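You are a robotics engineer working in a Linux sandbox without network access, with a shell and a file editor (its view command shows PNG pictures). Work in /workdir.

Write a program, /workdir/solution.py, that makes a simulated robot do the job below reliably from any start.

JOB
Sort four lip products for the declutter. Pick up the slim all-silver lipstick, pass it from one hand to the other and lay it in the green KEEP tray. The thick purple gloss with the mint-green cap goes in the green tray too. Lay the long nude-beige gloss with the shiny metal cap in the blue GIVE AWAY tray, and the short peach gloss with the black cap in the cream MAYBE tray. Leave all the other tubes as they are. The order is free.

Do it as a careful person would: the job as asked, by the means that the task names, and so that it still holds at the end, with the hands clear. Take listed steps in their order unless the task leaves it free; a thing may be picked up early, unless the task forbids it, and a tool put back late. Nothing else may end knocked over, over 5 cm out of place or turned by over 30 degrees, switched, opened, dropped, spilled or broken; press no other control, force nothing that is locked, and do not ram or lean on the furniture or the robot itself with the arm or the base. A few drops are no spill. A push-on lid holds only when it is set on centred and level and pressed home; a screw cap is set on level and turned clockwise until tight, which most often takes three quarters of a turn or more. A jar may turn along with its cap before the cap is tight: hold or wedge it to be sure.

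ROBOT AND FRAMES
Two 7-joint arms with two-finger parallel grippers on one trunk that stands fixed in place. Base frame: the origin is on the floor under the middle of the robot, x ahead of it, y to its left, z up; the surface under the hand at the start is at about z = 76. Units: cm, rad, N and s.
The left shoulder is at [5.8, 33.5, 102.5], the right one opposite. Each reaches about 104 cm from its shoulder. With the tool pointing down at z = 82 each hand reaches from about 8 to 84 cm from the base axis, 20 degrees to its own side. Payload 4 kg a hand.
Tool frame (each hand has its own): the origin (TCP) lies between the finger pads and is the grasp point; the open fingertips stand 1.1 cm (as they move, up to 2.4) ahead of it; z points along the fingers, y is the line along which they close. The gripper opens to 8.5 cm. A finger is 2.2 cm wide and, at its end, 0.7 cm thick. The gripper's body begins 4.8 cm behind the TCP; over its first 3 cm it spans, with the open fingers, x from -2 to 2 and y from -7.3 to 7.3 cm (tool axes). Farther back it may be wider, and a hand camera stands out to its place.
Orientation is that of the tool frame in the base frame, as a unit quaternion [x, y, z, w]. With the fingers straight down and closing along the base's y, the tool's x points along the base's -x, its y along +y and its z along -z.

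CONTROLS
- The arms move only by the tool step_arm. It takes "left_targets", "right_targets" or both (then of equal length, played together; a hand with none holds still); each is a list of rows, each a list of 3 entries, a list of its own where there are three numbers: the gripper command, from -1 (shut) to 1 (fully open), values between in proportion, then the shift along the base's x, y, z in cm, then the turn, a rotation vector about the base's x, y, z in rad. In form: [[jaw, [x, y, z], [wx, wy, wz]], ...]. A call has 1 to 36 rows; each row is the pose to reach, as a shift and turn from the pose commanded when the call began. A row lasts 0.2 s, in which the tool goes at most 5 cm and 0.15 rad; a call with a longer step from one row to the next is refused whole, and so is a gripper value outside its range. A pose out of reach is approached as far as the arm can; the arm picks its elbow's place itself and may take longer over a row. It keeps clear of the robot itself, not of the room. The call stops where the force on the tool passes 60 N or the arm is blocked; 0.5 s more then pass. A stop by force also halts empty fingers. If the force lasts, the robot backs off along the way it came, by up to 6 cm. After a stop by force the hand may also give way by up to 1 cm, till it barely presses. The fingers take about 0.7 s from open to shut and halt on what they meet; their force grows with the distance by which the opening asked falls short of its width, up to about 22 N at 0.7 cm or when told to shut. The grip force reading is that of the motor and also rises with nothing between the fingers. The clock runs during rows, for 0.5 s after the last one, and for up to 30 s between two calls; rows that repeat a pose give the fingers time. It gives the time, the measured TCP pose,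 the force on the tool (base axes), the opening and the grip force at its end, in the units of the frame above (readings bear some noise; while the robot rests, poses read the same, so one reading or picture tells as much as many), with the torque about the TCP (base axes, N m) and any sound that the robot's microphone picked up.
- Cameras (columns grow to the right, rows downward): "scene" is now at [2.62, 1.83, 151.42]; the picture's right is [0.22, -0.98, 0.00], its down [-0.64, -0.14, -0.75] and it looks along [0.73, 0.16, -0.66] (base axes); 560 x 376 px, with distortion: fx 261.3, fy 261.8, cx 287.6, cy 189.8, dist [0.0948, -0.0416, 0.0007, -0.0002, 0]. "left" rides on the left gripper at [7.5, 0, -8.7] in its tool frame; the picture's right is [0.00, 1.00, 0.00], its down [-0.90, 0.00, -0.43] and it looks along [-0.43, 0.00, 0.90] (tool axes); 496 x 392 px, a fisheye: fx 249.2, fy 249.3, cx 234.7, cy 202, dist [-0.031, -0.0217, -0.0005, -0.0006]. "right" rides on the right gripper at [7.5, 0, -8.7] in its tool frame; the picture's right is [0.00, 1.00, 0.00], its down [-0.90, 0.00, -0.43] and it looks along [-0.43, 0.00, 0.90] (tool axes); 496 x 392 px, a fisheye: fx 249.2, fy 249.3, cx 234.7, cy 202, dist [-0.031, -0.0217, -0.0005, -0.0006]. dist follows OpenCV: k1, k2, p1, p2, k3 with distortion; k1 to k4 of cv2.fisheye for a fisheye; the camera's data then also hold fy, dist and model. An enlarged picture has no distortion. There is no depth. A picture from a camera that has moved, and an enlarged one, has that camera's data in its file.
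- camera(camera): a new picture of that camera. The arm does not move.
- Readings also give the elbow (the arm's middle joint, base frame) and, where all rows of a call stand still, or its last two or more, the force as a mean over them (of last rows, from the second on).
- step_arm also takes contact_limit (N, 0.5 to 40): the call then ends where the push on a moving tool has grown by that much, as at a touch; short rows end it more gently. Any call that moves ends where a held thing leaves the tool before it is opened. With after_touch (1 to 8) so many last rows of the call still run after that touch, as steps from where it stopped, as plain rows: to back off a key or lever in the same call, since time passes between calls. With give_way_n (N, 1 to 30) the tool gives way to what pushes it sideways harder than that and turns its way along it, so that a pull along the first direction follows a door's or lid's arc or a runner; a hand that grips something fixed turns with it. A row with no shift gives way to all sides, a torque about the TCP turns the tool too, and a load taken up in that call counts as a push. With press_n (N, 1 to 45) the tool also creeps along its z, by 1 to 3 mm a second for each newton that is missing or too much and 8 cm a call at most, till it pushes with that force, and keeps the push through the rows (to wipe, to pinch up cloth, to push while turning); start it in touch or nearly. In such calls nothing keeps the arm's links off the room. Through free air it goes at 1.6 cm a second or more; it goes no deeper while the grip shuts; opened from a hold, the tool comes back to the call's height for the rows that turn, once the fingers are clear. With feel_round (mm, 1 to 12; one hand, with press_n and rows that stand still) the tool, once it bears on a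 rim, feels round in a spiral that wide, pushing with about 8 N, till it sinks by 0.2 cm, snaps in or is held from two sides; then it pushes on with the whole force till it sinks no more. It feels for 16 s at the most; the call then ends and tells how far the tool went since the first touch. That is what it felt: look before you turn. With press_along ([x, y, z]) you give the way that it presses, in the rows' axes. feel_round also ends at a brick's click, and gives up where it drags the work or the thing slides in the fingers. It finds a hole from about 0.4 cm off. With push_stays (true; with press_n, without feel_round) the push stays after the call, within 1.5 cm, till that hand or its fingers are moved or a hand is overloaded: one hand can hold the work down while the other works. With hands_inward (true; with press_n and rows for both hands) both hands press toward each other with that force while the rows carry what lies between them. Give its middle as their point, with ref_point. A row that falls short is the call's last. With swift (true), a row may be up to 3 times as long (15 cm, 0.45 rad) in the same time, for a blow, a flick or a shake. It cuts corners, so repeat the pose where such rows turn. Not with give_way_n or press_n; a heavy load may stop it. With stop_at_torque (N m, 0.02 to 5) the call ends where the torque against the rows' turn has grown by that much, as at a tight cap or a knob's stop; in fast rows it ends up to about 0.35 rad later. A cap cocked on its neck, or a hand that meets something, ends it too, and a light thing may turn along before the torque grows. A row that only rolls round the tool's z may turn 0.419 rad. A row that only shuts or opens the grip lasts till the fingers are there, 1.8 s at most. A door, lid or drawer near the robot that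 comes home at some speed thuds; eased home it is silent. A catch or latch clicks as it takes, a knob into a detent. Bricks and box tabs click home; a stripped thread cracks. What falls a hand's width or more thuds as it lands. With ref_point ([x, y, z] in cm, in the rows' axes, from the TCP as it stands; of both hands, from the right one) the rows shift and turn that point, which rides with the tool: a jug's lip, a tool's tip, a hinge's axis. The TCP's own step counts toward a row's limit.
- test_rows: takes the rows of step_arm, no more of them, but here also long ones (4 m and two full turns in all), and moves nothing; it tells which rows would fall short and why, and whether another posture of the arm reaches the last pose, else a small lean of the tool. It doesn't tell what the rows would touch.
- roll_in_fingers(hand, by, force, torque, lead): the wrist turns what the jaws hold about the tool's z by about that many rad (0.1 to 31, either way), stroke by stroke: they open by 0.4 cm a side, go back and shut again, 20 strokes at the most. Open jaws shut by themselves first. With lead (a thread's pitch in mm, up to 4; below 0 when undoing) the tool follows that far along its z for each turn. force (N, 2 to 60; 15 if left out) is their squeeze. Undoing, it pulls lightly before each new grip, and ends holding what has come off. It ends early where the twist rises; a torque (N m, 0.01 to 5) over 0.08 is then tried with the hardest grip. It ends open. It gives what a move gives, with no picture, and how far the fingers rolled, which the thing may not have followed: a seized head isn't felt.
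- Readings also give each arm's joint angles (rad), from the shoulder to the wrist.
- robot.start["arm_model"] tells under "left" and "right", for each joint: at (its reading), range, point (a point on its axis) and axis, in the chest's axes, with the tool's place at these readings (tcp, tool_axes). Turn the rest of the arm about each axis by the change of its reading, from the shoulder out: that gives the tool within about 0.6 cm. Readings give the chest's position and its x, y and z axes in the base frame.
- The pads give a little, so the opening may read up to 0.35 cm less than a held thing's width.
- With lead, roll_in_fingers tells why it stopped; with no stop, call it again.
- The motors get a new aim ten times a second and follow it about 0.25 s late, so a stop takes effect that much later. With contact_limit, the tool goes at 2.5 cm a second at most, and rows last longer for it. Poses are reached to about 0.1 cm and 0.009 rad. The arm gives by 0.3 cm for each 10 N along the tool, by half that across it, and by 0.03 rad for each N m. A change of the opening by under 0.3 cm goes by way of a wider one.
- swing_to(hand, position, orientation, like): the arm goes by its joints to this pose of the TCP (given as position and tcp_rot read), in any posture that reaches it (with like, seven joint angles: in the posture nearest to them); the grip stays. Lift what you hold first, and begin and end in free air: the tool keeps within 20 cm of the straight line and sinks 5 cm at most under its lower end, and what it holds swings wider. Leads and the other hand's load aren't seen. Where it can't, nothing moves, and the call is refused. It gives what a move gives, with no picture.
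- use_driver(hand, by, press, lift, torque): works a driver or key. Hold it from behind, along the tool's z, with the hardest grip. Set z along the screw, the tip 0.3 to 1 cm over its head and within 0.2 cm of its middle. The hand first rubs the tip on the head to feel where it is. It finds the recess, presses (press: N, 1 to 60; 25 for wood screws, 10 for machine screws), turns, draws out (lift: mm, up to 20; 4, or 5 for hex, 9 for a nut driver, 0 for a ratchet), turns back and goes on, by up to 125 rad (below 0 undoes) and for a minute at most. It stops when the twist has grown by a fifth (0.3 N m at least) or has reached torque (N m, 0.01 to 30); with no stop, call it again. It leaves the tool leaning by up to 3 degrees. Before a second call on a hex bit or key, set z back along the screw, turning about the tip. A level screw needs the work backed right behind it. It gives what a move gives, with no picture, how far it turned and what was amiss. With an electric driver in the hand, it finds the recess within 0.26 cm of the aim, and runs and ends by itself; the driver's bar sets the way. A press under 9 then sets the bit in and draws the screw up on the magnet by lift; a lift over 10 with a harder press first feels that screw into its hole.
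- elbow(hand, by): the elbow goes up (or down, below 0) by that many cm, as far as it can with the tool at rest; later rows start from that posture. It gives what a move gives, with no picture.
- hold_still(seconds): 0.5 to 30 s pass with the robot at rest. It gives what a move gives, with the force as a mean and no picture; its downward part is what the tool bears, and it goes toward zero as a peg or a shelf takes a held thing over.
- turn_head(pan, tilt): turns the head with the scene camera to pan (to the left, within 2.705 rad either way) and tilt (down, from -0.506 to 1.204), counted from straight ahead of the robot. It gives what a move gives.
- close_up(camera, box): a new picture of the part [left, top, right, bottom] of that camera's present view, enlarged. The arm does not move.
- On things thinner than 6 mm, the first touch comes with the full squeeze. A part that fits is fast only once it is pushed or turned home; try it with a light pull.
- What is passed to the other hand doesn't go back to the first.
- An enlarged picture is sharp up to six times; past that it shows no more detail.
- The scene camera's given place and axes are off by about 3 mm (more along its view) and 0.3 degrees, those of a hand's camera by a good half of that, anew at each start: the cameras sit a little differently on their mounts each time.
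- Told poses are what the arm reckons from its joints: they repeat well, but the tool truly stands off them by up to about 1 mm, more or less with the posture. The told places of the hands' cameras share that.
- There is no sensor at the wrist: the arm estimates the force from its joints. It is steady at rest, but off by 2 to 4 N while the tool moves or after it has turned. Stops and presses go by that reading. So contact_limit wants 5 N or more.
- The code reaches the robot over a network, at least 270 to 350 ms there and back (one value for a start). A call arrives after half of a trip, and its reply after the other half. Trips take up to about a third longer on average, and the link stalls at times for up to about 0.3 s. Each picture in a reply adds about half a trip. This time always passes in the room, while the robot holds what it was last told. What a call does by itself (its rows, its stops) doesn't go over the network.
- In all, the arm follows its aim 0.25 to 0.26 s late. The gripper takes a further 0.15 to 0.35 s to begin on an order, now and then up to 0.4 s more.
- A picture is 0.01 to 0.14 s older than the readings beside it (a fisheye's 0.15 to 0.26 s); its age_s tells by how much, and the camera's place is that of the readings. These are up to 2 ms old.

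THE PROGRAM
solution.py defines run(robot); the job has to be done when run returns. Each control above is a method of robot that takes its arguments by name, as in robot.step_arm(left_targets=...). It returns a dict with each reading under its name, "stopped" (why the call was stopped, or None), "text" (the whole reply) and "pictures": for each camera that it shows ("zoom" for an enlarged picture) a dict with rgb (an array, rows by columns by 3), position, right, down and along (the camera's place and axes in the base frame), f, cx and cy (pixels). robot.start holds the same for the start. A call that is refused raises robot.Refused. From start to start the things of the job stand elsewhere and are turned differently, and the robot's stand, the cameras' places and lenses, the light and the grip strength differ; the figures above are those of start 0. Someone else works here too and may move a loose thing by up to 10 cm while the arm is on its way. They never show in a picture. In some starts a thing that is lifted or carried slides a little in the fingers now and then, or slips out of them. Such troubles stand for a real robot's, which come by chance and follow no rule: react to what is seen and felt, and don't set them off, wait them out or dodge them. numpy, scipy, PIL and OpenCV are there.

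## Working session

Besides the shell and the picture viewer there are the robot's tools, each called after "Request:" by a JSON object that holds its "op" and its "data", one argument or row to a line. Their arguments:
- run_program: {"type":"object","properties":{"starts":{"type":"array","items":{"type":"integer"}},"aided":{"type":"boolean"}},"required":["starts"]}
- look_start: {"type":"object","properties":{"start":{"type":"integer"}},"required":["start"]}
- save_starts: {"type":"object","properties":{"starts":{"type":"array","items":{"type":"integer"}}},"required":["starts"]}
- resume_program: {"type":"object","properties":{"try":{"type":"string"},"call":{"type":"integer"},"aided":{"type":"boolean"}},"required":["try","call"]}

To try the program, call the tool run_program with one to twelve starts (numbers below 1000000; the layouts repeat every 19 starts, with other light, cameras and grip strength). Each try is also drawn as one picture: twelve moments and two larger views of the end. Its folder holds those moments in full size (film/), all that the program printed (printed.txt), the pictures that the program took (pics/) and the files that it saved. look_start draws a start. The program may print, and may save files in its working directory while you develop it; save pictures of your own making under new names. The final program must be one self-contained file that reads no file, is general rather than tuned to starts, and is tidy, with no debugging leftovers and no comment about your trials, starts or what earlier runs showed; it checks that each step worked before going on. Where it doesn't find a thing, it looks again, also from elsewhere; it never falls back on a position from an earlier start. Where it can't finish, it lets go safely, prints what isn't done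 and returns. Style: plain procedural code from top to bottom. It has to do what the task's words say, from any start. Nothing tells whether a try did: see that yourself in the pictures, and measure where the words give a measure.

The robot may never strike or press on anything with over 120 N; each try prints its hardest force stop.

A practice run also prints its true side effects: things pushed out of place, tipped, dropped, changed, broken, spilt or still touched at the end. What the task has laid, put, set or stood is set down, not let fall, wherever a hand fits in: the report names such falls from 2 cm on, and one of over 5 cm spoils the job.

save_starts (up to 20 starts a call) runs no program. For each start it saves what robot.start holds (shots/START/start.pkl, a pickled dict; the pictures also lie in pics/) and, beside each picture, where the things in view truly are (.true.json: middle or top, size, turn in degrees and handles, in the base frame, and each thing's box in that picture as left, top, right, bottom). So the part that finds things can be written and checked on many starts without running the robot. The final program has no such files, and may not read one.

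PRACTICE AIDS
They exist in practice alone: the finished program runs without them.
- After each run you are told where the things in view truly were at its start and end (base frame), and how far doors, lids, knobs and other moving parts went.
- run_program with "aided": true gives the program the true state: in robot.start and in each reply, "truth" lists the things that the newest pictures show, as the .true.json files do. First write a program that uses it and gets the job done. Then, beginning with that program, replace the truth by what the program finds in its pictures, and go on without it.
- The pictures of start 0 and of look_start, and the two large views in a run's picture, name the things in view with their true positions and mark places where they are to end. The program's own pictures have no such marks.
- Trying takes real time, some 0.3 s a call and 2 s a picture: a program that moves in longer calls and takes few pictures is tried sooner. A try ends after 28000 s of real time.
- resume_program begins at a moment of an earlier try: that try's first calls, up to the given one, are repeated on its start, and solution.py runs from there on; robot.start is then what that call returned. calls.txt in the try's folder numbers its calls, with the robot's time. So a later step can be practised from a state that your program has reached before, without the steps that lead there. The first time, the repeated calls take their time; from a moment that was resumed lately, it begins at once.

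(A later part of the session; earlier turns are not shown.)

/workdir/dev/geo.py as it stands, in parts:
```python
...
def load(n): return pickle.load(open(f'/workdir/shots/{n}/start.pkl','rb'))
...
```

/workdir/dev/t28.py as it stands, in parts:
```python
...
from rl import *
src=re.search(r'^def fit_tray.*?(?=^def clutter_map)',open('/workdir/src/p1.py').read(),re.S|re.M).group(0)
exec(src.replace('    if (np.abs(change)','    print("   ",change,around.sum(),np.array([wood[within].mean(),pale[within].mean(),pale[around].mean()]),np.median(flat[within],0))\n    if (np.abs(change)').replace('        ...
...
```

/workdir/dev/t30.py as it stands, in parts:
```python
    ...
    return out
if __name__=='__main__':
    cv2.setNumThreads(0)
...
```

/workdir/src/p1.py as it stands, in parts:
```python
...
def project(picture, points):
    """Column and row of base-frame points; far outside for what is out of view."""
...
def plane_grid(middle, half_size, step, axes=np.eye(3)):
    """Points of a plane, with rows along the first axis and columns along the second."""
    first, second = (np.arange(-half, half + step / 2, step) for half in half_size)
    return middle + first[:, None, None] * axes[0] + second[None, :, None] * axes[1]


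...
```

Request:
{"op": "run_program", "data": {
  "starts": [250012,250013,250014,250015,250016,250017,250018,250019,250020]
}}

```text
start 250012: the program ran to its end; ended at 315 s after 131 calls; force stops 0; side effects: none; picture: runs/020_start250012/film.png
truly, at the start (base frame, cm): slim cherry lipstick middle [67.0, -4.6, 76.6], turned -22.0 degrees; keep tray top [95.0, 20.7, 76.4], turned 94.0 degrees; orchid shimmer lip gloss middle [72.5, -17.1, 77.1], turned -14.0 degrees; nude lip gloss middle [57.9, -16.5, 76.7], turned -174.0 degrees; give away tray top [79.8, -30.6, 76.4], turned 176.0 degrees; peach mini lip gloss middle [64.0, 16.3, 76.7], turned -39.0 degrees; maybe tray top [84.3, 0.6, 76.4], turned 2.0 degrees; nude lip gloss wand middle [58.1, -18.4, 76.7], turned -174.0 degrees; pink mini lip gloss middle [65.1, 15.3, 76.6], turned -39.0 degrees; peach mini lip gloss wand middle [65.0, 17.5, 76.7], turned -39.0 degrees; pink mini lip gloss wand middle [65.9, 16.3, 76.6], turned -39.0 degrees; dusty rose lip gloss middle [66.9, 15.3, 76.7], turned -40.0 degrees; clear lip gloss wand middle [65.3, -17.1, 76.7], turned 176.0 degrees; plum lip gloss middle [67.7, 13.8, 76.7], turned -40.0 degrees; dusty rose lip gloss wand middle [68.0, 16.6, 76.7], turned -40.0 degrees; coral lip gloss middle [66.7, -18.2, 76.7], turned -4.0 degrees
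truly, at the end (base frame, cm): slim cherry lipstick middle [93.2, 19.6, 77.0], turned -120.0 degrees; keep tray top [95.0, 20.7, 76.4], turned 94.0 degrees; orchid shimmer lip gloss middle [95.9, 23.6, 77.5], turned 90.0 degrees; nude lip gloss middle [81.5, -30.8, 77.1], turned 90.0 degrees; give away tray top [79.8, -30.6, 76.4], turned 176.0 degrees; peach mini lip gloss middle [81.8, -1.0, 77.1], turned -48.0 degrees; maybe tray top [84.3, 0.6, 76.4], turned 2.0 degrees; glass of water middle [55.0, -55.0, 80.6], turned -90.0 degrees; makeup brush middle [61.0, -44.0, 77.6], turned -10.0 degrees; swatch tile middle [63.0, 45.5, 76.3], turned -87.0 degrees; clear lip gloss wand middle [65.3, -17.1, 76.7], turned 176.0 degrees; coral lip gloss middle [66.7, -18.2, 76.7], turned -4.0 degrees; digital scale tare button middle [62.0, -71.4, 77.9], slid to -0.0 (shut 0.0, open 0.2); pink mini lip gloss wand middle [65.9, 16.3, 76.6], turned -39.0 degrees; pink mini lip gloss middle [65.1, 15.3, 76.6], turned -39.0 degrees; cotton pad middle [65.3, 68.6, 76.3], its own corners [[62.1, 74.0, 76.3], [60.4, 65.8, 76.3], [68.5, 63.2, 76.3], [70.2, 71.6, 76.3]], 100% lying open
truly, parts that move: digital scale tare button slides from 0 (shut) to 2 (open) mm: -0 at the start, -0 to -0 on the way, -0 at the end; spray button slides from 0 (shut) to 6 (open) mm: -0 at the start, -0 to -0 on the way, -0 at the end; lip palette lid turns from 0 (shut) to 125 (open) degrees: -0 at the start, -0 to -0 on the way, -0 at the end

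start 250013: the program ran to its end; ended at 389 s after 165 calls; force stops 0; side effects: none; picture: runs/020_start250013/film.png
truly, at the start (base frame, cm): slim cherry lipstick middle [67.0, -4.6, 76.6], turned -22.0 degrees; keep tray top [86.9, 17.5, 76.4], turned 118.0 degrees; orchid shimmer lip gloss middle [72.5, -17.1, 77.1], turned -14.0 degrees; nude lip gloss middle [57.9, -16.5, 76.7], turned -174.0 degrees; give away tray top [86.2, -28.5, 76.4], turned 101.0 degrees; peach mini lip gloss middle [64.0, 16.3, 76.7], turned -39.0 degrees; maybe tray top [93.8, -2.2, 76.4], turned 6.0 degrees; nude lip gloss wand middle [58.1, -18.4, 76.7], turned -174.0 degrees; clear lip gloss wand middle [65.3, -17.1, 76.7], turned 176.0 degrees; pink mini lip gloss middle [65.1, 15.3, 76.6], turned -39.0 degrees; peach mini lip gloss wand middle [65.0, 17.5, 76.7], turned -39.0 degrees; coral lip gloss middle [66.7, -18.2, 76.7], turned -4.0 degrees; pink mini lip gloss wand middle [65.9, 16.3, 76.6], turned -39.0 degrees; dusty rose lip gloss middle [66.9, 15.3, 76.7], turned -40.0 degrees; clear lip gloss middle [65.4, -15.2, 76.7], turned 176.0 degrees; plum lip gloss middle [67.7, 13.8, 76.7], turned -40.0 degrees
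truly, at the end (base frame, cm): slim cherry lipstick middle [83.1, 20.5, 77.0], turned 84.0 degrees; keep tray top [86.9, 17.5, 76.4], turned 118.0 degrees; orchid shimmer lip gloss middle [86.8, 15.2, 77.5], turned -60.0 degrees; nude lip gloss middle [87.2, -29.1, 77.1], turned 53.0 degrees; give away tray top [86.2, -28.5, 76.4], turned 101.0 degrees; peach mini lip gloss middle [91.9, -1.7, 77.1], turned -60.0 degrees; maybe tray top [93.8, -2.2, 76.4], turned 6.0 degrees; glass of water middle [55.0, -55.0, 80.6], turned -90.0 degrees; makeup brush middle [61.0, -44.0, 77.6], turned -10.0 degrees; swatch tile middle [63.0, 45.5, 76.3], turned -87.0 degrees; clear lip gloss wand middle [65.3, -17.1, 76.7], turned 176.0 degrees; coral lip gloss middle [66.7, -18.2, 76.7], turned -4.0 degrees; digital scale tare button middle [62.0, -71.4, 77.9], slid to -0.0 (shut 0.0, open 0.2); pink mini lip gloss wand middle [65.9, 16.3, 76.6], turned -39.0 degrees; pink mini lip gloss middle [65.1, 15.3, 76.6], turned -39.0 degrees; cotton pad middle [65.3, 68.6, 76.3], its own corners [[62.1, 74.0, 76.3], [60.4, 65.8, 76.3], [68.5, 63.2, 76.3], [70.2, 71.6, 76.3]], 100% lying open
truly, parts that move: digital scale tare button slides from 0 (shut) to 2 (open) mm: -0 at the start, -0 to -0 on the way, -0 at the end; spray button slides from 0 (shut) to 6 (open) mm: -0 at the start, -0 to -0 on the way, -0 at the end; pocket mirror lid turns from 0 (shut) to 125 (open) degrees: -0 at the start, -0 to -0 on the way, -0 at the end
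A step failed: the nude gloss is not where it was seen.
A step failed: the right hand has not got the nude gloss.

start 250014: the program ran to its end; ended at 292 s after 117 calls; force stops 0; side effects: none; picture: runs/020_start250014/film.png
truly, at the start (base frame, cm): slim cherry lipstick middle [62.0, -4.6, 76.6], turned -22.0 degrees; keep tray top [78.0, 26.3, 76.4], turned 93.0 degrees; orchid shimmer lip gloss middle [67.5, -17.1, 77.1], turned -14.0 degrees; nude lip gloss middle [52.9, -16.5, 76.7], turned -174.0 degrees; give away tray top [84.0, -20.8, 76.4], turned -86.0 degrees; peach mini lip gloss middle [59.0, 16.3, 76.7], turned -39.0 degrees; maybe tray top [81.8, -0.4, 76.4], turned 180.0 degrees; peach mini lip gloss wand middle [60.0, 17.5, 76.7], turned -39.0 degrees; pink mini lip gloss middle [60.1, 15.3, 76.6], turned -39.0 degrees; pink mini lip gloss wand middle [60.9, 16.3, 76.6], turned -39.0 degrees; dusty rose lip gloss middle [61.9, 15.3, 76.7], turned -40.0 degrees; nude lip gloss wand middle [53.1, -18.4, 76.7], turned -174.0 degrees; dusty rose lip gloss wand middle [63.0, 16.6, 76.7], turned -40.0 degrees; plum lip gloss middle [62.7, 13.9, 76.7], turned -40.0 degrees; plum lip gloss wand middle [63.8, 15.1, 76.7], turned -40.0 degrees; slim lilac lip gloss middle [64.1, 13.6, 76.5], turned -41.0 degrees
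truly, at the end (base frame, cm): slim cherry lipstick middle [76.1, 28.1, 77.0], turned -48.0 degrees; keep tray top [78.0, 26.3, 76.4], turned 93.0 degrees; orchid shimmer lip gloss middle [77.1, 22.7, 77.5], turned -54.0 degrees; nude lip gloss middle [83.5, -19.3, 77.1], turned 176.0 degrees; give away tray top [84.0, -20.8, 76.4], turned -86.0 degrees; peach mini lip gloss middle [78.8, -2.0, 77.1], turned -48.0 degrees; maybe tray top [81.8, -0.4, 76.4], turned 180.0 degrees; glass of water middle [50.0, -55.0, 80.6], turned -90.0 degrees; makeup brush middle [56.0, -44.0, 77.6], turned -10.0 degrees; swatch tile middle [58.0, 45.5, 76.3], turned -87.0 degrees; clear lip gloss wand middle [60.3, -17.1, 76.7], turned 176.0 degrees; coral lip gloss middle [61.7, -18.2, 76.7], turned -4.0 degrees; pink mini lip gloss wand middle [60.9, 16.3, 76.6], turned -39.0 degrees; digital scale tare button middle [57.0, -71.4, 77.9], slid to -0.0 (shut 0.0, open 0.2); pink mini lip gloss middle [60.1, 15.3, 76.6], turned -39.0 degrees; cotton pad middle [60.3, 68.6, 76.3], its own corners [[57.1, 74.0, 76.3], [55.4, 65.8, 76.3], [63.5, 63.2, 76.3], [65.2, 71.6, 76.3]], 100% lying open
truly, parts that move: spray button slides from 0 (shut) to 6 (open) mm: -0 at the start, -0 to -0 on the way, -0 at the end; pocket mirror lid turns from 0 (shut) to 125 (open) degrees: -0 at the start, -0 to -0 on the way, -0 at the end; digital scale tare button slides from 0 (shut) to 2 (open) mm: -0 at the start, -0 to -0 on the way, -0 at the end; lip palette lid turns from 0 (shut) to 125 (open) degrees: -0 at the start, -0 to -0 on the way, -0 at the end

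start 250015: the program ran to its end; ended at 407 s after 168 calls; force stops 0; side effects: none; picture: runs/020_start250015/film.png
truly, at the start (base frame, cm): slim cherry lipstick middle [67.0, -9.6, 76.6], turned -22.0 degrees; keep tray top [92.4, 19.5, 76.4], turned 73.0 degrees; orchid shimmer lip gloss middle [72.5, -22.1, 77.1], turned -14.0 degrees; nude lip gloss middle [57.9, -21.5, 76.7], turned -174.0 degrees; give away tray top [83.0, -24.7, 76.4], turned 87.0 degrees; peach mini lip gloss middle [64.0, 11.3, 76.7], turned -39.0 degrees; maybe tray top [92.7, -3.5, 76.4], turned -159.0 degrees; nude lip gloss wand middle [58.1, -23.4, 76.7], turned -174.0 degrees; clear lip gloss wand middle [65.3, -22.1, 76.7], turned 176.0 degrees; clear lip gloss middle [65.4, -20.2, 76.7], turned 176.0 degrees; coral lip gloss middle [66.7, -23.2, 76.7], turned -4.0 degrees; coral lip gloss wand middle [66.9, -21.4, 76.7], turned -4.0 degrees; peach mini lip gloss wand middle [65.0, 12.5, 76.7], turned -39.0 degrees; pink mini lip gloss middle [65.1, 10.3, 76.6], turned -39.0 degrees; pink mini lip gloss wand middle [65.9, 11.3, 76.6], turned -39.0 degrees; dusty rose lip gloss middle [66.9, 10.3, 76.7], turned -40.0 degrees
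truly, at the end (base frame, cm): slim cherry lipstick middle [96.2, 23.9, 77.0], turned 108.0 degrees; keep tray top [92.4, 19.5, 76.4], turned 73.0 degrees; orchid shimmer lip gloss middle [93.0, 17.0, 77.5], turned 72.0 degrees; nude lip gloss middle [83.2, -22.9, 77.1], turned -180.0 degrees; give away tray top [83.0, -24.7, 76.4], turned 87.0 degrees; peach mini lip gloss middle [89.0, -4.9, 77.1], turned -72.0 degrees; maybe tray top [92.7, -3.5, 76.4], turned -159.0 degrees; glass of water middle [55.0, -60.0, 80.6], turned -90.0 degrees; swatch tile middle [63.0, 40.5, 76.3], turned -87.0 degrees; makeup brush middle [61.0, -49.0, 77.6], turned -10.0 degrees; clear lip gloss wand middle [65.3, -22.1, 76.7], turned 176.0 degrees; coral lip gloss middle [66.7, -23.2, 76.7], turned -4.0 degrees; cotton pad middle [65.3, 63.6, 76.3], its own corners [[62.1, 69.0, 76.3], [60.4, 60.8, 76.3], [68.5, 58.2, 76.3], [70.2, 66.6, 76.3]], 100% lying open; clear lip gloss middle [65.4, -20.2, 76.7], turned 176.0 degrees; coral lip gloss wand middle [66.9, -21.4, 76.7], turned -4.0 degrees; dispenser dish middle [76.5, 61.5, 85.1], slid to -0.0 (shut 0.0, open 0.8)
truly, parts that move: spray button slides from 0 (shut) to 6 (open) mm: -0 at the start, -0 to -0 on the way, -0 at the end; dispenser dish slides from 0 (shut) to 8 (open) mm: -0 at the start, -0 to -0 on the way, -0 at the end; lip palette lid turns from 0 (shut) to 125 (open) degrees: -0 at the start, -0 to -0 on the way, -0 at the end

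start 250016: the program ran to its end; ended at 350 s after 136 calls; force stops 0; side effects: none; picture: runs/020_start250016/film.png
truly, at the start (base frame, cm): slim cherry lipstick middle [62.0, -4.6, 76.6], turned -22.0 degrees; keep tray top [85.7, 21.6, 76.4], turned 166.0 degrees; orchid shimmer lip gloss middle [67.5, -17.1, 77.1], turned -14.0 degrees; nude lip gloss middle [52.9, -16.5, 76.7], turned -174.0 degrees; give away tray top [81.7, -21.6, 76.4], turned 148.0 degrees; peach mini lip gloss middle [59.0, 16.3, 76.7], turned -39.0 degrees; maybe tray top [86.2, 0.0, 76.4], turned -91.0 degrees; nude lip gloss wand middle [53.1, -18.4, 76.7], turned -174.0 degrees; makeup brush middle [56.0, -44.0, 77.6], turned -10.0 degrees; clear lip gloss wand middle [60.3, -17.1, 76.7], turned 176.0 degrees; coral lip gloss middle [61.7, -18.2, 76.7], turned -4.0 degrees; clear lip gloss middle [60.4, -15.2, 76.7], turned 176.0 degrees; peach mini lip gloss wand middle [60.0, 17.5, 76.7], turned -39.0 degrees; pink mini lip gloss middle [60.1, 15.3, 76.6], turned -39.0 degrees; pink mini lip gloss wand middle [60.9, 16.3, 76.6], turned -39.0 degrees; dusty rose lip gloss middle [61.9, 15.3, 76.7], turned -40.0 degrees
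truly, at the end (base frame, cm): slim cherry lipstick middle [85.7, 20.0, 77.0], turned 108.0 degrees; keep tray top [85.7, 21.6, 76.4], turned 166.0 degrees; orchid shimmer lip gloss middle [84.3, 23.6, 77.5], turned 108.0 degrees; nude lip gloss middle [83.3, -21.6, 77.1], turned 79.0 degrees; give away tray top [81.7, -21.6, 76.4], turned 148.0 degrees; peach mini lip gloss middle [85.5, 0.4, 77.1], turned -12.0 degrees; maybe tray top [86.2, 0.0, 76.4], turned -91.0 degrees; glass of water middle [50.0, -55.0, 80.6], turned -90.0 degrees; makeup brush middle [56.0, -44.0, 77.6], turned -10.0 degrees; swatch tile middle [58.0, 45.5, 76.3], turned -87.0 degrees; clear lip gloss wand middle [60.3, -17.1, 76.7], turned 176.0 degrees; coral lip gloss middle [61.7, -18.2, 76.7], turned -4.0 degrees; pink mini lip gloss wand middle [60.9, 16.3, 76.6], turned -39.0 degrees; spray button middle [80.0, -44.0, 89.2], slid to -0.0 (shut 0.0, open 0.6); digital scale tare button middle [57.0, -71.4, 77.9], slid to -0.0 (shut 0.0, open 0.2); pink mini lip gloss middle [60.1, 15.3, 76.6], turned -39.0 degrees
truly, parts that move: spray button slides from 0 (shut) to 6 (open) mm: -0 at the start, -0 to -0 on the way, -0 at the end; pocket mirror lid turns from 0 (shut) to 125 (open) degrees: -0 at the start, -0 to -0 on the way, -0 at the end; digital scale tare button slides from 0 (shut) to 2 (open) mm: -0 at the start, -0 to -0 on the way, -0 at the end; lip palette lid turns from 0 (shut) to 125 (open) degrees: -0 at the start, -0 to -0 on the way, -0 at the end

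start 250017: the program ran to its end; ended at 421 s after 169 calls; force stops 0; side effects: none; picture: runs/020_start250017/film.png
truly, at the start (base frame, cm): slim cherry lipstick middle [62.0, -4.6, 76.6], turned -22.0 degrees; keep tray top [87.1, 22.9, 76.4], turned -163.0 degrees; orchid shimmer lip gloss middle [67.5, -17.1, 77.1], turned -14.0 degrees; nude lip gloss middle [52.9, -16.5, 76.7], turned -174.0 degrees; give away tray top [73.1, -31.7, 76.4], turned -93.0 degrees; peach mini lip gloss middle [59.0, 16.3, 76.7], turned -39.0 degrees; maybe tray top [83.2, 0.4, 76.4], turned -153.0 degrees; nude lip gloss wand middle [53.1, -18.4, 76.7], turned -174.0 degrees; clear lip gloss wand middle [60.3, -17.1, 76.7], turned 176.0 degrees; coral lip gloss middle [61.7, -18.2, 76.7], turned -4.0 degrees; clear lip gloss middle [60.4, -15.2, 76.7], turned 176.0 degrees; coral lip gloss wand middle [61.9, -16.4, 76.7], turned -4.0 degrees; peach mini lip gloss wand middle [60.0, 17.5, 76.7], turned -39.0 degrees; pink mini lip gloss middle [60.1, 15.3, 76.6], turned -39.0 degrees; pink mini lip gloss wand middle [60.9, 16.3, 76.6], turned -39.0 degrees; dusty rose lip gloss middle [61.9, 15.3, 76.7], turned -40.0 degrees
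truly, at the end (base frame, cm): slim cherry lipstick middle [86.3, 25.1, 77.0], turned -96.0 degrees; keep tray top [87.1, 22.9, 76.4], turned -163.0 degrees; orchid shimmer lip gloss middle [85.3, 21.4, 77.5], turned 61.0 degrees; nude lip gloss middle [73.8, -30.1, 77.1], turned -24.0 degrees; give away tray top [73.1, -31.7, 76.4], turned -93.0 degrees; peach mini lip gloss middle [80.7, -1.7, 77.1], turned -30.0 degrees; maybe tray top [83.2, 0.4, 76.4], turned -153.0 degrees; glass of water middle [50.0, -55.0, 80.6], turned -90.0 degrees; makeup brush middle [56.0, -44.0, 77.6], turned -10.0 degrees; swatch tile middle [58.0, 45.5, 76.3], turned -87.0 degrees; clear lip gloss wand middle [60.3, -17.1, 76.7], turned 176.0 degrees; nude lip gloss wand middle [73.0, -31.8, 77.1], turned -24.0 degrees; coral lip gloss middle [61.7, -18.2, 76.7], turned -4.0 degrees; pink mini lip gloss wand middle [60.9, 16.3, 76.6], turned -39.0 degrees; spray button middle [80.0, -44.0, 89.2], slid to -0.0 (shut 0.0, open 0.6); digital scale tare button middle [57.0, -71.4, 77.9], slid to -0.0 (shut 0.0, open 0.2)
truly, parts that move: spray button slides from 0 (shut) to 6 (open) mm: -0 at the start, -0 to -0 on the way, -0 at the end; lip palette lid turns from 0 (shut) to 125 (open) degrees: -0 at the start, -0 to -0 on the way, -0 at the end; digital scale tare button slides from 0 (shut) to 2 (open) mm: -0 at the start, -0 to -0 on the way, -0 at the end
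A step failed: the right hand has not got the nude gloss.
A step failed: the left hand has not got the silver lipstick.

start 250018: the program ran to its end; ended at 284 s after 110 calls; force stops 0; side effects: none; picture: runs/020_start250018/film.png
truly, at the start (base frame, cm): slim cherry lipstick middle [62.0, -4.6, 76.6], turned -22.0 degrees; keep tray top [78.7, 26.4, 76.4], turned -13.0 degrees; orchid shimmer lip gloss middle [67.5, -17.1, 77.1], turned -14.0 degrees; nude lip gloss middle [52.9, -16.5, 76.7], turned -174.0 degrees; give away tray top [81.8, -23.3, 76.4], turned -147.0 degrees; peach mini lip gloss middle [59.0, 16.3, 76.7], turned -39.0 degrees; maybe tray top [79.2, -0.2, 76.4], turned -16.0 degrees; pink mini lip gloss middle [60.1, 15.3, 76.6], turned -39.0 degrees; peach mini lip gloss wand middle [60.0, 17.5, 76.7], turned -39.0 degrees; dusty rose lip gloss middle [61.9, 15.3, 76.7], turned -40.0 degrees; pink mini lip gloss wand middle [60.9, 16.3, 76.6], turned -39.0 degrees; plum lip gloss middle [62.7, 13.9, 76.7], turned -40.0 degrees; pearl lip oil middle [63.6, 10.8, 76.9], turned -40.0 degrees; slim lilac lip gloss middle [64.1, 13.6, 76.5], turned -41.0 degrees; dusty rose lip gloss wand middle [63.0, 16.6, 76.7], turned -40.0 degrees; plum lip gloss wand middle [63.8, 15.1, 76.7], turned -40.0 degrees
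truly, at the end (base frame, cm): slim cherry lipstick middle [80.0, 24.4, 77.0], turned 125.0 degrees; keep tray top [78.7, 26.4, 76.4], turned -13.0 degrees; orchid shimmer lip gloss middle [74.4, 25.9, 77.5], turned -55.0 degrees; nude lip gloss middle [83.4, -22.8, 77.1], turned 114.0 degrees; give away tray top [81.8, -23.3, 76.4], turned -147.0 degrees; peach mini lip gloss middle [75.7, -1.2, 77.1], turned -53.0 degrees; maybe tray top [79.2, -0.2, 76.4], turned -16.0 degrees; glass of water middle [50.0, -55.0, 80.6], turned -90.0 degrees; makeup brush middle [56.0, -44.0, 77.6], turned -10.0 degrees; swatch tile middle [58.0, 45.5, 76.3], turned -87.0 degrees; clear lip gloss wand middle [60.3, -17.1, 76.7], turned 176.0 degrees; coral lip gloss middle [61.7, -18.2, 76.7], turned -4.0 degrees; pink mini lip gloss wand middle [60.9, 16.3, 76.6], turned -39.0 degrees; digital scale tare button middle [57.0, -71.4, 77.9], slid to -0.0 (shut 0.0, open 0.2); pink mini lip gloss middle [60.1, 15.3, 76.6], turned -39.0 degrees; cotton pad middle [60.3, 68.6, 76.3], its own corners [[57.1, 74.0, 76.3], [55.4, 65.8, 76.3], [63.5, 63.2, 76.3], [65.2, 71.6, 76.3]], 100% lying open
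truly, parts that move: spray button slides from 0 (shut) to 6 (open) mm: -0 at the start, -0 to -0 on the way, -0 at the end; pocket mirror lid turns from 0 (shut) to 125 (open) degrees: -0 at the start, -0 to -0 on the way, -0 at the end; digital scale tare button slides from 0 (shut) to 2 (open) mm: -0 at the start, -0 to -0 on the way, -0 at the end; lip palette lid turns from 0 (shut) to 125 (open) degrees: -0 at the start, -0 to -0 on the way, -0 at the end

start 250019: the program ran to its end; ended at 287 s after 112 calls; force stops 0; side effects: none; picture: runs/020_start250019/film.png
truly, at the start (base frame, cm): slim cherry lipstick middle [62.0, -4.6, 76.6], turned -22.0 degrees; keep tray top [84.7, 26.3, 76.4], turned -174.0 degrees; orchid shimmer lip gloss middle [67.5, -17.1, 77.1], turned -14.0 degrees; nude lip gloss middle [52.9, -16.5, 76.7], turned -174.0 degrees; give away tray top [84.5, -25.9, 76.4], turned 77.0 degrees; peach mini lip gloss middle [59.0, 16.3, 76.7], turned -39.0 degrees; maybe tray top [84.9, -4.8, 76.4], turned 168.0 degrees; peach mini lip gloss wand middle [60.0, 17.5, 76.7], turned -39.0 degrees; pink mini lip gloss middle [60.1, 15.3, 76.6], turned -39.0 degrees; pink mini lip gloss wand middle [60.9, 16.3, 76.6], turned -39.0 degrees; dusty rose lip gloss middle [61.9, 15.3, 76.7], turned -40.0 degrees; dusty rose lip gloss wand middle [63.0, 16.6, 76.7], turned -40.0 degrees; plum lip gloss middle [62.7, 13.9, 76.7], turned -40.0 degrees; plum lip gloss wand middle [63.8, 15.1, 76.7], turned -40.0 degrees; nude lip gloss wand middle [53.1, -18.4, 76.7], turned -174.0 degrees; slim lilac lip gloss middle [64.1, 13.6, 76.5], turned -41.0 degrees
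truly, at the end (base frame, cm): slim cherry lipstick middle [85.9, 27.7, 77.0], turned 54.0 degrees; keep tray top [84.7, 26.3, 76.4], turned -174.0 degrees; orchid shimmer lip gloss middle [84.4, 24.2, 77.5], turned 72.0 degrees; nude lip gloss middle [85.2, -25.6, 77.1], turned 137.0 degrees; give away tray top [84.5, -25.9, 76.4], turned 77.0 degrees; peach mini lip gloss middle [81.9, -6.2, 77.1], turned -48.0 degrees; maybe tray top [84.9, -4.8, 76.4], turned 168.0 degrees; glass of water middle [50.0, -55.0, 80.6], turned -90.0 degrees; makeup brush middle [56.0, -44.0, 77.6], turned -10.0 degrees; swatch tile middle [58.0, 45.5, 76.3], turned -87.0 degrees; clear lip gloss wand middle [60.3, -17.1, 76.7], turned 176.0 degrees; coral lip gloss middle [61.7, -18.2, 76.7], turned -4.0 degrees; pink mini lip gloss wand middle [60.9, 16.3, 76.6], turned -39.0 degrees; spray button middle [80.0, -44.0, 89.2], slid to -0.0 (shut 0.0, open 0.6); digital scale tare button middle [57.0, -71.4, 77.9], slid to -0.0 (shut 0.0, open 0.2); pink mini lip gloss middle [60.1, 15.3, 76.6], turned -39.0 degrees
truly, parts that move: spray button slides from 0 (shut) to 6 (open) mm: -0 at the start, -0 to -0 on the way, -0 at the end; pocket mirror lid turns from 0 (shut) to 125 (open) degrees: -0 at the start, -0 to -0 on the way, -0 at the end; lip palette lid turns from 0 (shut) to 125 (open) degrees: -0 at the start, -0 to -0 on the way, -0 at the end; digital scale tare button slides from 0 (shut) to 2 (open) mm: -0 at the start, -0 to -0 on the way, -0 at the end

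start 250020: the program ran to its end; ended at 294 s after 120 calls; force stops 0; side effects: none; picture: runs/020_start250020/film.png
truly, at the start (base frame, cm): slim cherry lipstick middle [62.0, -9.6, 76.6], turned -22.0 degrees; keep tray top [81.6, 20.7, 76.4], turned -129.0 degrees; orchid shimmer lip gloss middle [67.5, -22.1, 77.1], turned -14.0 degrees; nude lip gloss middle [52.9, -21.5, 76.7], turned -174.0 degrees; give away tray top [84.3, -28.8, 76.4], turned 60.0 degrees; peach mini lip gloss middle [59.0, 11.3, 76.7], turned -39.0 degrees; maybe tray top [78.0, -5.9, 76.4], turned -173.0 degrees; nude lip gloss wand middle [53.1, -23.4, 76.7], turned -174.0 degrees; clear lip gloss wand middle [60.3, -22.1, 76.7], turned 176.0 degrees; coral lip gloss middle [61.7, -23.2, 76.7], turned -4.0 degrees; clear lip gloss middle [60.4, -20.2, 76.7], turned 176.0 degrees; coral lip gloss wand middle [61.9, -21.4, 76.7], turned -4.0 degrees; makeup brush middle [56.0, -49.0, 77.6], turned -10.0 degrees; pink mini lip gloss middle [60.1, 10.3, 76.6], turned -39.0 degrees; peach mini lip gloss wand middle [60.0, 12.5, 76.7], turned -39.0 degrees; orchid shimmer lip gloss wand middle [67.9, -20.7, 77.1], turned -14.0 degrees
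truly, at the end (base frame, cm): slim cherry lipstick middle [81.4, 23.2, 77.0], turned 90.0 degrees; keep tray top [81.6, 20.7, 76.4], turned -129.0 degrees; orchid shimmer lip gloss middle [79.8, 17.5, 77.5], turned -65.0 degrees; nude lip gloss middle [85.6, -27.8, 77.1], turned 132.0 degrees; give away tray top [84.3, -28.8, 76.4], turned 60.0 degrees; peach mini lip gloss middle [75.1, -7.9, 77.1], turned -36.0 degrees; maybe tray top [78.0, -5.9, 76.4], turned -173.0 degrees; swatch tile middle [58.0, 40.5, 76.3], turned -87.0 degrees; glass of water middle [50.0, -60.0, 80.6], turned -90.0 degrees; makeup brush middle [56.0, -49.0, 77.6], turned -10.0 degrees; clear lip gloss wand middle [60.3, -22.1, 76.7], turned 176.0 degrees; coral lip gloss middle [61.7, -23.2, 76.7], turned -4.0 degrees; cotton pad middle [60.3, 63.6, 76.3], its own corners [[57.1, 69.0, 76.3], [55.4, 60.8, 76.3], [63.5, 58.2, 76.3], [65.2, 66.6, 76.3]], 100% lying open; clear lip gloss middle [60.4, -20.2, 76.7], turned 176.0 degrees; dispenser dish middle [71.5, 61.5, 85.1], slid to -0.0 (shut 0.0, open 0.8); coral lip gloss wand middle [61.9, -21.4, 76.7], turned -4.0 degrees
truly, parts that move: dispenser dish slides from 0 (shut) to 8 (open) mm: -0 at the start, -0 to -0 on the way, -0 at the end; pocket mirror lid turns from 0 (shut) to 125 (open) degrees: -0 at the start, -0 to -0 on the way, -0 at the end; spray button slides from 0 (shut) to 6 (open) mm: -0 at the start, -0 to -0 on the way, -0 at the end; lip palette lid turns from 0 (shut) to 125 (open) degrees: -0 at the start, -0 to -0 on the way, -0 at the end
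```

View /workdir/runs/020_start250013/film.png

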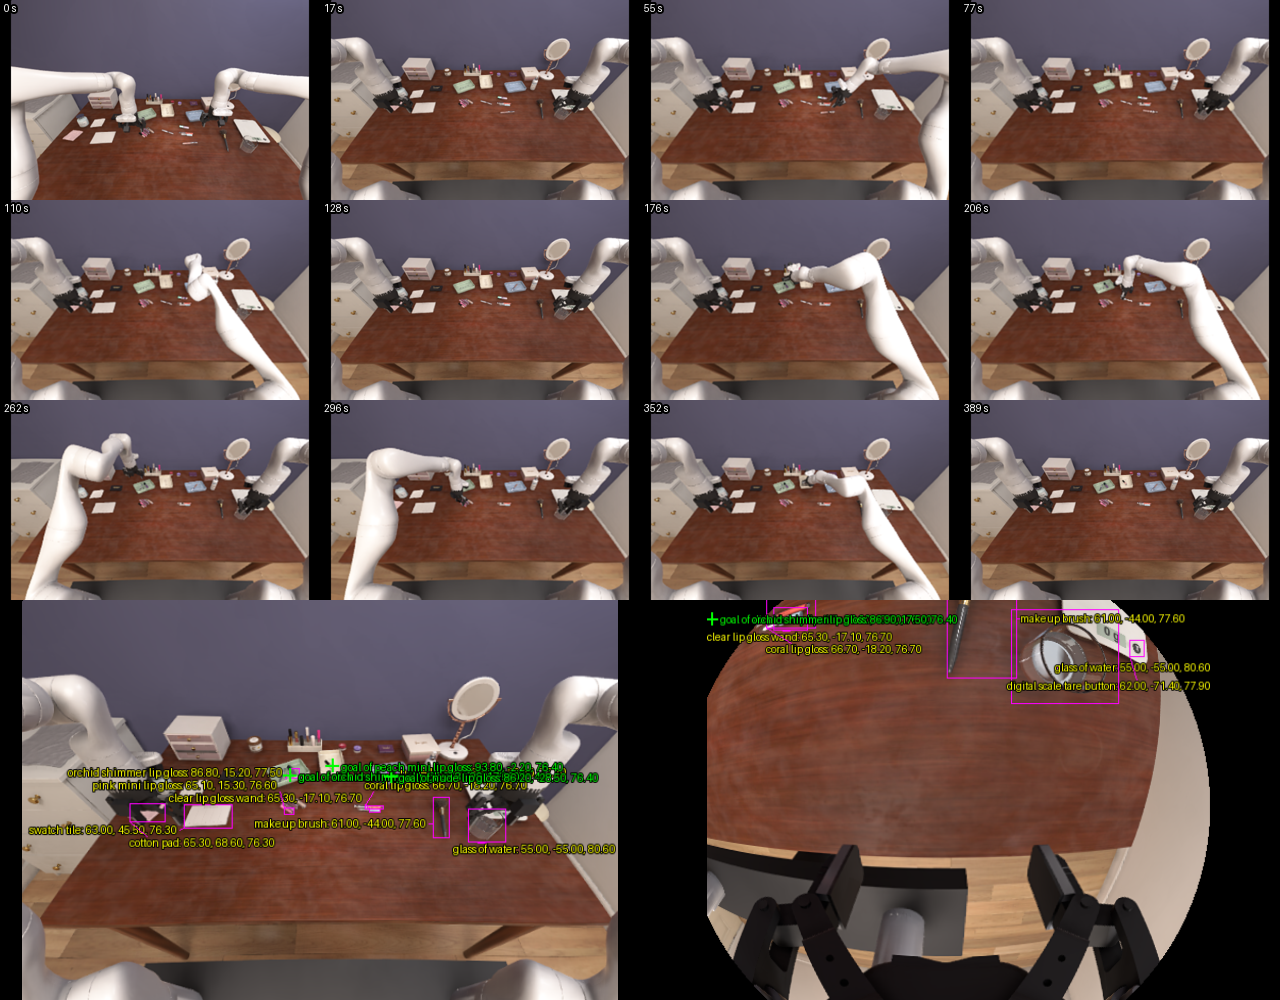

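View /workdir/runs/020_start250015/film.png

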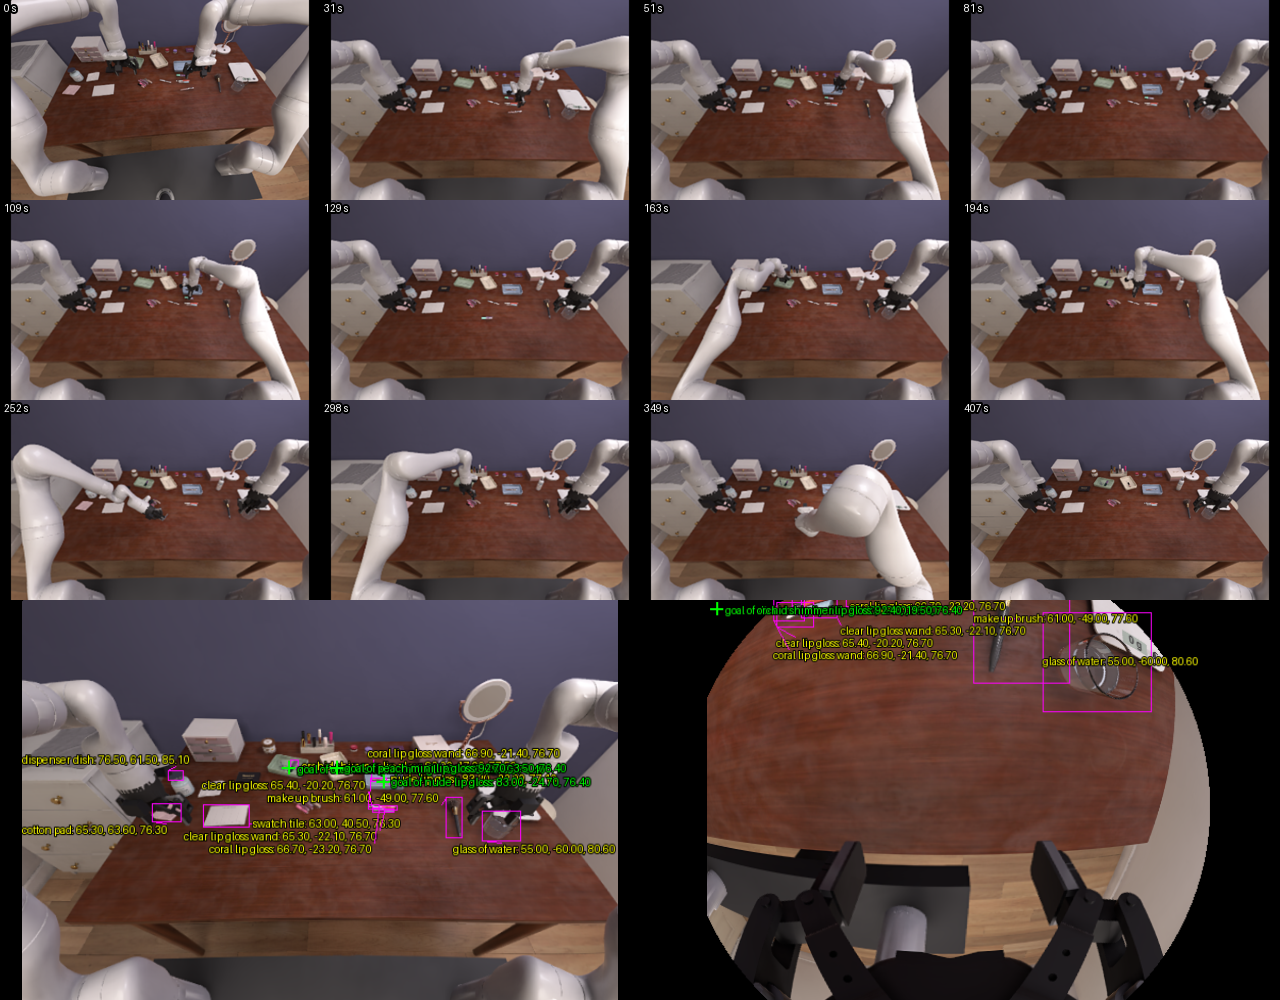

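```bash
cd /workdir/runs && ls 020_start250015 020_start250015/film && ls 020_start250015/pics | wc -l && head -c 2500 020_start250015/calls.txt; for d in 020_*; do echo "== $d"; cat $d/printed.txt; done
```

```text
020_start250015:
calls.txt
film
film.png
pics
printed.txt
solution.py

020_start250015/film:
00_0s.png
01_31s.png
02_51s.png
03_81s.png
04_109s.png
05_129s.png
06_163s.png
07_194s.png
08_252s.png
09_298s.png
10_349s.png
11_407s.png
134
1 1.3 s turn_head
2 9.0 s swing_to
3 16.6 s swing_to
4 16.9 s camera
5 17.4 s close_up
6 17.9 s close_up
7 18.4 s close_up
8 18.9 s close_up
9 31.3 s step_arm
10 31.6 s camera
11 34.1 s step_arm
12 34.4 s camera
13 36.4 s step_arm
14 38.6 s step_arm
15 40.6 s step_arm
16 42.3 s step_arm
17 51.0 s step_arm
18 53.8 s step_arm
19 54.1 s camera
20 62.9 s step_arm
21 65.5 s step_arm
22 68.0 s step_arm
23 69.9 s step_arm
24 71.5 s step_arm
25 73.3 s step_arm
26 73.7 s camera
27 76.5 s step_arm
28 80.9 s swing_to
29 81.2 s camera
30 81.7 s close_up
31 82.2 s close_up
32 82.7 s close_up
33 83.2 s close_up
34 96.6 s step_arm
35 97.0 s camera
36 99.7 s step_arm
37 100.0 s camera
38 102.5 s step_arm
39 102.8 s camera
40 104.6 s step_arm
41 106.9 s step_arm
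42 108.7 s step_arm
43 110.3 s step_arm
44 115.0 s step_arm
45 118.0 s step_arm
46 120.0 s step_arm
47 121.7 s step_arm
48 123.5 s step_arm
49 125.6 s step_arm
50 128.5 s swing_to
51 128.8 s camera
52 129.3 s close_up
53 129.8 s close_up
54 130.3 s close_up
55 130.8 s close_up
56 145.4 s step_arm
57 145.7 s camera
58 148.2 s step_arm
59 148.6 s camera
60 150.4 s step_arm
61 152.7 s step_arm
62 154.5 s step_arm
63 156.2 s step_arm
64 163.0 s step_arm
65 163.4 s camera
66 165.9 s step_arm
67 168.6 s step_arm
68 170.4 s step_arm
69 172.1 s step_arm
70 173.9 s step_arm
71 174.2 s camera
72 177.1 s step_arm
73 180.1 s swing_to
74 180.5 s camera
75 181.0 s close_up
76 181.5 s close_up
77 182.0 s close_up
78 182.5 s close_up
79 194.2 s step_arm
80 194.6 s camera
81 197.0 s step_arm
82 197.3 s camera
83 205.8 s step_arm
84 207.4 s step_arm
85 209.7 s step_arm
86 211.8 s step_arm
87 213.4 s step_arm
88 223.2 s step_arm
89 224.5 s step_arm
90 230.5 s step_arm
91 230.8 s camera
92 234.9 s step_arm
93 236.4 s step_arm
94 236.7 s camera
95 238.8 s step_arm
96 241.1 s step_arm
97 243.1 s step_arm
98 244.9 s step_arm
99 247.6 s step_arm
100 252.2 s swing_to
101 261.0 s step_arm
102 263.4 s step_arm
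103 263.7 s camera
104 266.2 s step_arm
105 268.8 s step_arm
106 270.6 s step_arm
107 272.3 s step_arm
108 274.1 s step_arm
109 274.4 s camera
110 277.3 s step_arm
111 280.9 s swing_to
112 281.3 s camera
113 281.8 s close_up
114 282.3 s close_up
115 282.8 s close_up
116 283.2 s close_up
117 297.5 s step_arm
118 297.9 s camera
119 300.7 s step_arm
120 301.1 s camera
121 302.8 s step_arm
122 305.1 s step_arm
123 311.3 s step_arm
124 312.9 s step_arm
125 318.0 s step_arm
126 320.8 s step_arm
127 322.6 s step_arm
128 324.2 s step_arm
129 3== 020_start250012
== 020_start250013
A step failed: the nude gloss is not where it was seen.
A step failed: the right hand has not got the nude gloss.
== 020_start250014
== 020_start250015
== 020_start250016
== 020_start250017
A step failed: the right hand has not got the nude gloss.
A step failed: the left hand has not got the silver lipstick.
== 020_start250018
== 020_start250019
== 020_start250020
```

```bash
cd /workdir/runs && head -30 020_start250013/calls.txt | tr '\n' ';'; echo; ls 020_start250013/pics | grep png | head -24 | tr '\n' ' '; echo; ls 020_start250013/pics | grep png | tail -8 | tr '\n' ' '; cat 020_start250013/pics/$(ls 020_start250013/pics | grep json | tail -1)
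```

```text
1 1.3 s turn_head;2 8.9 s swing_to;3 16.6 s swing_to;4 16.9 s camera;5 17.3 s close_up;6 17.7 s close_up;7 18.2 s close_up;8 18.6 s close_up;9 31.9 s step_arm;10 32.2 s camera;11 34.9 s step_arm;12 40.0 s swing_to;13 40.3 s camera;14 40.7 s close_up;15 41.1 s close_up;16 41.6 s close_up;17 42.0 s close_up;18 54.6 s step_arm;19 54.9 s camera;20 57.3 s step_arm;21 57.6 s camera;22 59.4 s step_arm;23 61.6 s step_arm;24 63.4 s step_arm;25 65.0 s step_arm;26 68.9 s step_arm;27 70.9 s step_arm;28 73.3 s step_arm;29 77.0 s swing_to;30 77.3 s camera;
000_left.png 000_right.png 000_scene.png 006_scene.png 007_zoom.png 008_zoom.png 009_zoom.png 010_zoom.png 013_right.png 017_scene.png 018_zoom.png 019_zoom.png 020_zoom.png 021_zoom.png 024_right.png 026_right.png 038_scene.png 039_zoom.png 040_zoom.png 041_zoom.png 042_zoom.png 045_right.png 047_right.png 055_right.png 
183_zoom.png 184_zoom.png 186_left.png 189_scene.png 190_zoom.png 191_zoom.png 192_zoom.png 193_zoom.png {"position": [2.32, -0.01, 150.53], "right": [-0.001, -1.0, 0.0], "down": [-0.7377, 0.0007, -0.6751], "along": [0.6751, -0.0007, -0.7377], "f": 1166.5, "cx": 552.7, "cy": 304.1, "age_s": 0.03}
```

```bash
cd /workdir && cat > dev/ends.py <<'E'
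import sys,glob,json,numpy as np,cv2
exec(open('/workdir/src/p1.py').read())
def top(d,files,mid=(74,-3),half=(30,42),step=0.2,z=77):
    grid=plane_grid(np.array([*mid,z],float),half,step)
    out=np.zeros(grid.shape,np.uint8)
    for f in files:
        p=json.load(open(f[:-4]+'.json')); im=cv2.imread(f)
        c,r=project(p,grid)
        ok=(c>=0)&(r>=0)&(c<im.shape[1]-1)&(r<im.shape[0]-1)
        s=cv2.remap(im,c.astype('f4'),r.astype('f4'),cv2.INTER_LINEAR)
        out[ok]=s[ok]
    return np.ascontiguousarray(out[::-1,::-1])
def sheet(ims,n):
    while len(ims)%n: ims.append(np.zeros_like(ims[0]))
    cv2.imwrite('/workdir/v/a.png',np.vstack([np.hstack(ims[i:i+n]) for i in range(0,len(ims),n)]))
if __name__=='__main__':
    ims=[]
    if sys.argv[1]=='end':
        for d in sorted(glob.glob(f'/workdir/runs/{sys.argv[2]}_*')):
            z=sorted(glob.glob(d+'/pics/*zoom.png'))[-4:]
            im=top(d,z,step=0.18); cv2.putText(im,d.split('start')[1],(4,16),0,0.55,(0,255,255),1); ims.append(im)
        sheet(ims,3)
    else:
        d=glob.glob(f'/workdir/runs/*start{sys.argv[2]}')[-1]
        z=sorted(glob.glob(d+'/pics/*zoom.png'))
        for i in range(0,len(z),4):
            im=top(d,z[i:i+4],mid=(70,-3),half=(34,42),step=0.18); cv2.putText(im,z[i].split('/')[-1],(4,16),0,0.55,(0,255,255),1); ims.append(im)
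        sheet(ims[:int(sys.argv[3])] if len(sys.argv)>3 else ims,3)
E
python dev/ends.py end 020 && cp v/a.png v/b.png && python dev/ends.py all 250013 3 && python -c "
import cv2,numpy as np
a=cv2.imread('/workdir/v/a.png');b=cv2.imread('/workdir/runs/020_start250013/pics/013_right.png');c=cv2.imread('/workdir/runs/020_start250013/pics/024_right.png')
r=np.zeros((392,a.shape[1],3),'u1');r[:,:496]=b;r[:,496:992]=c
cv2.imwrite('/workdir/v/a.png',np.vstack([a,r]))"
```

```text
(no output)
```

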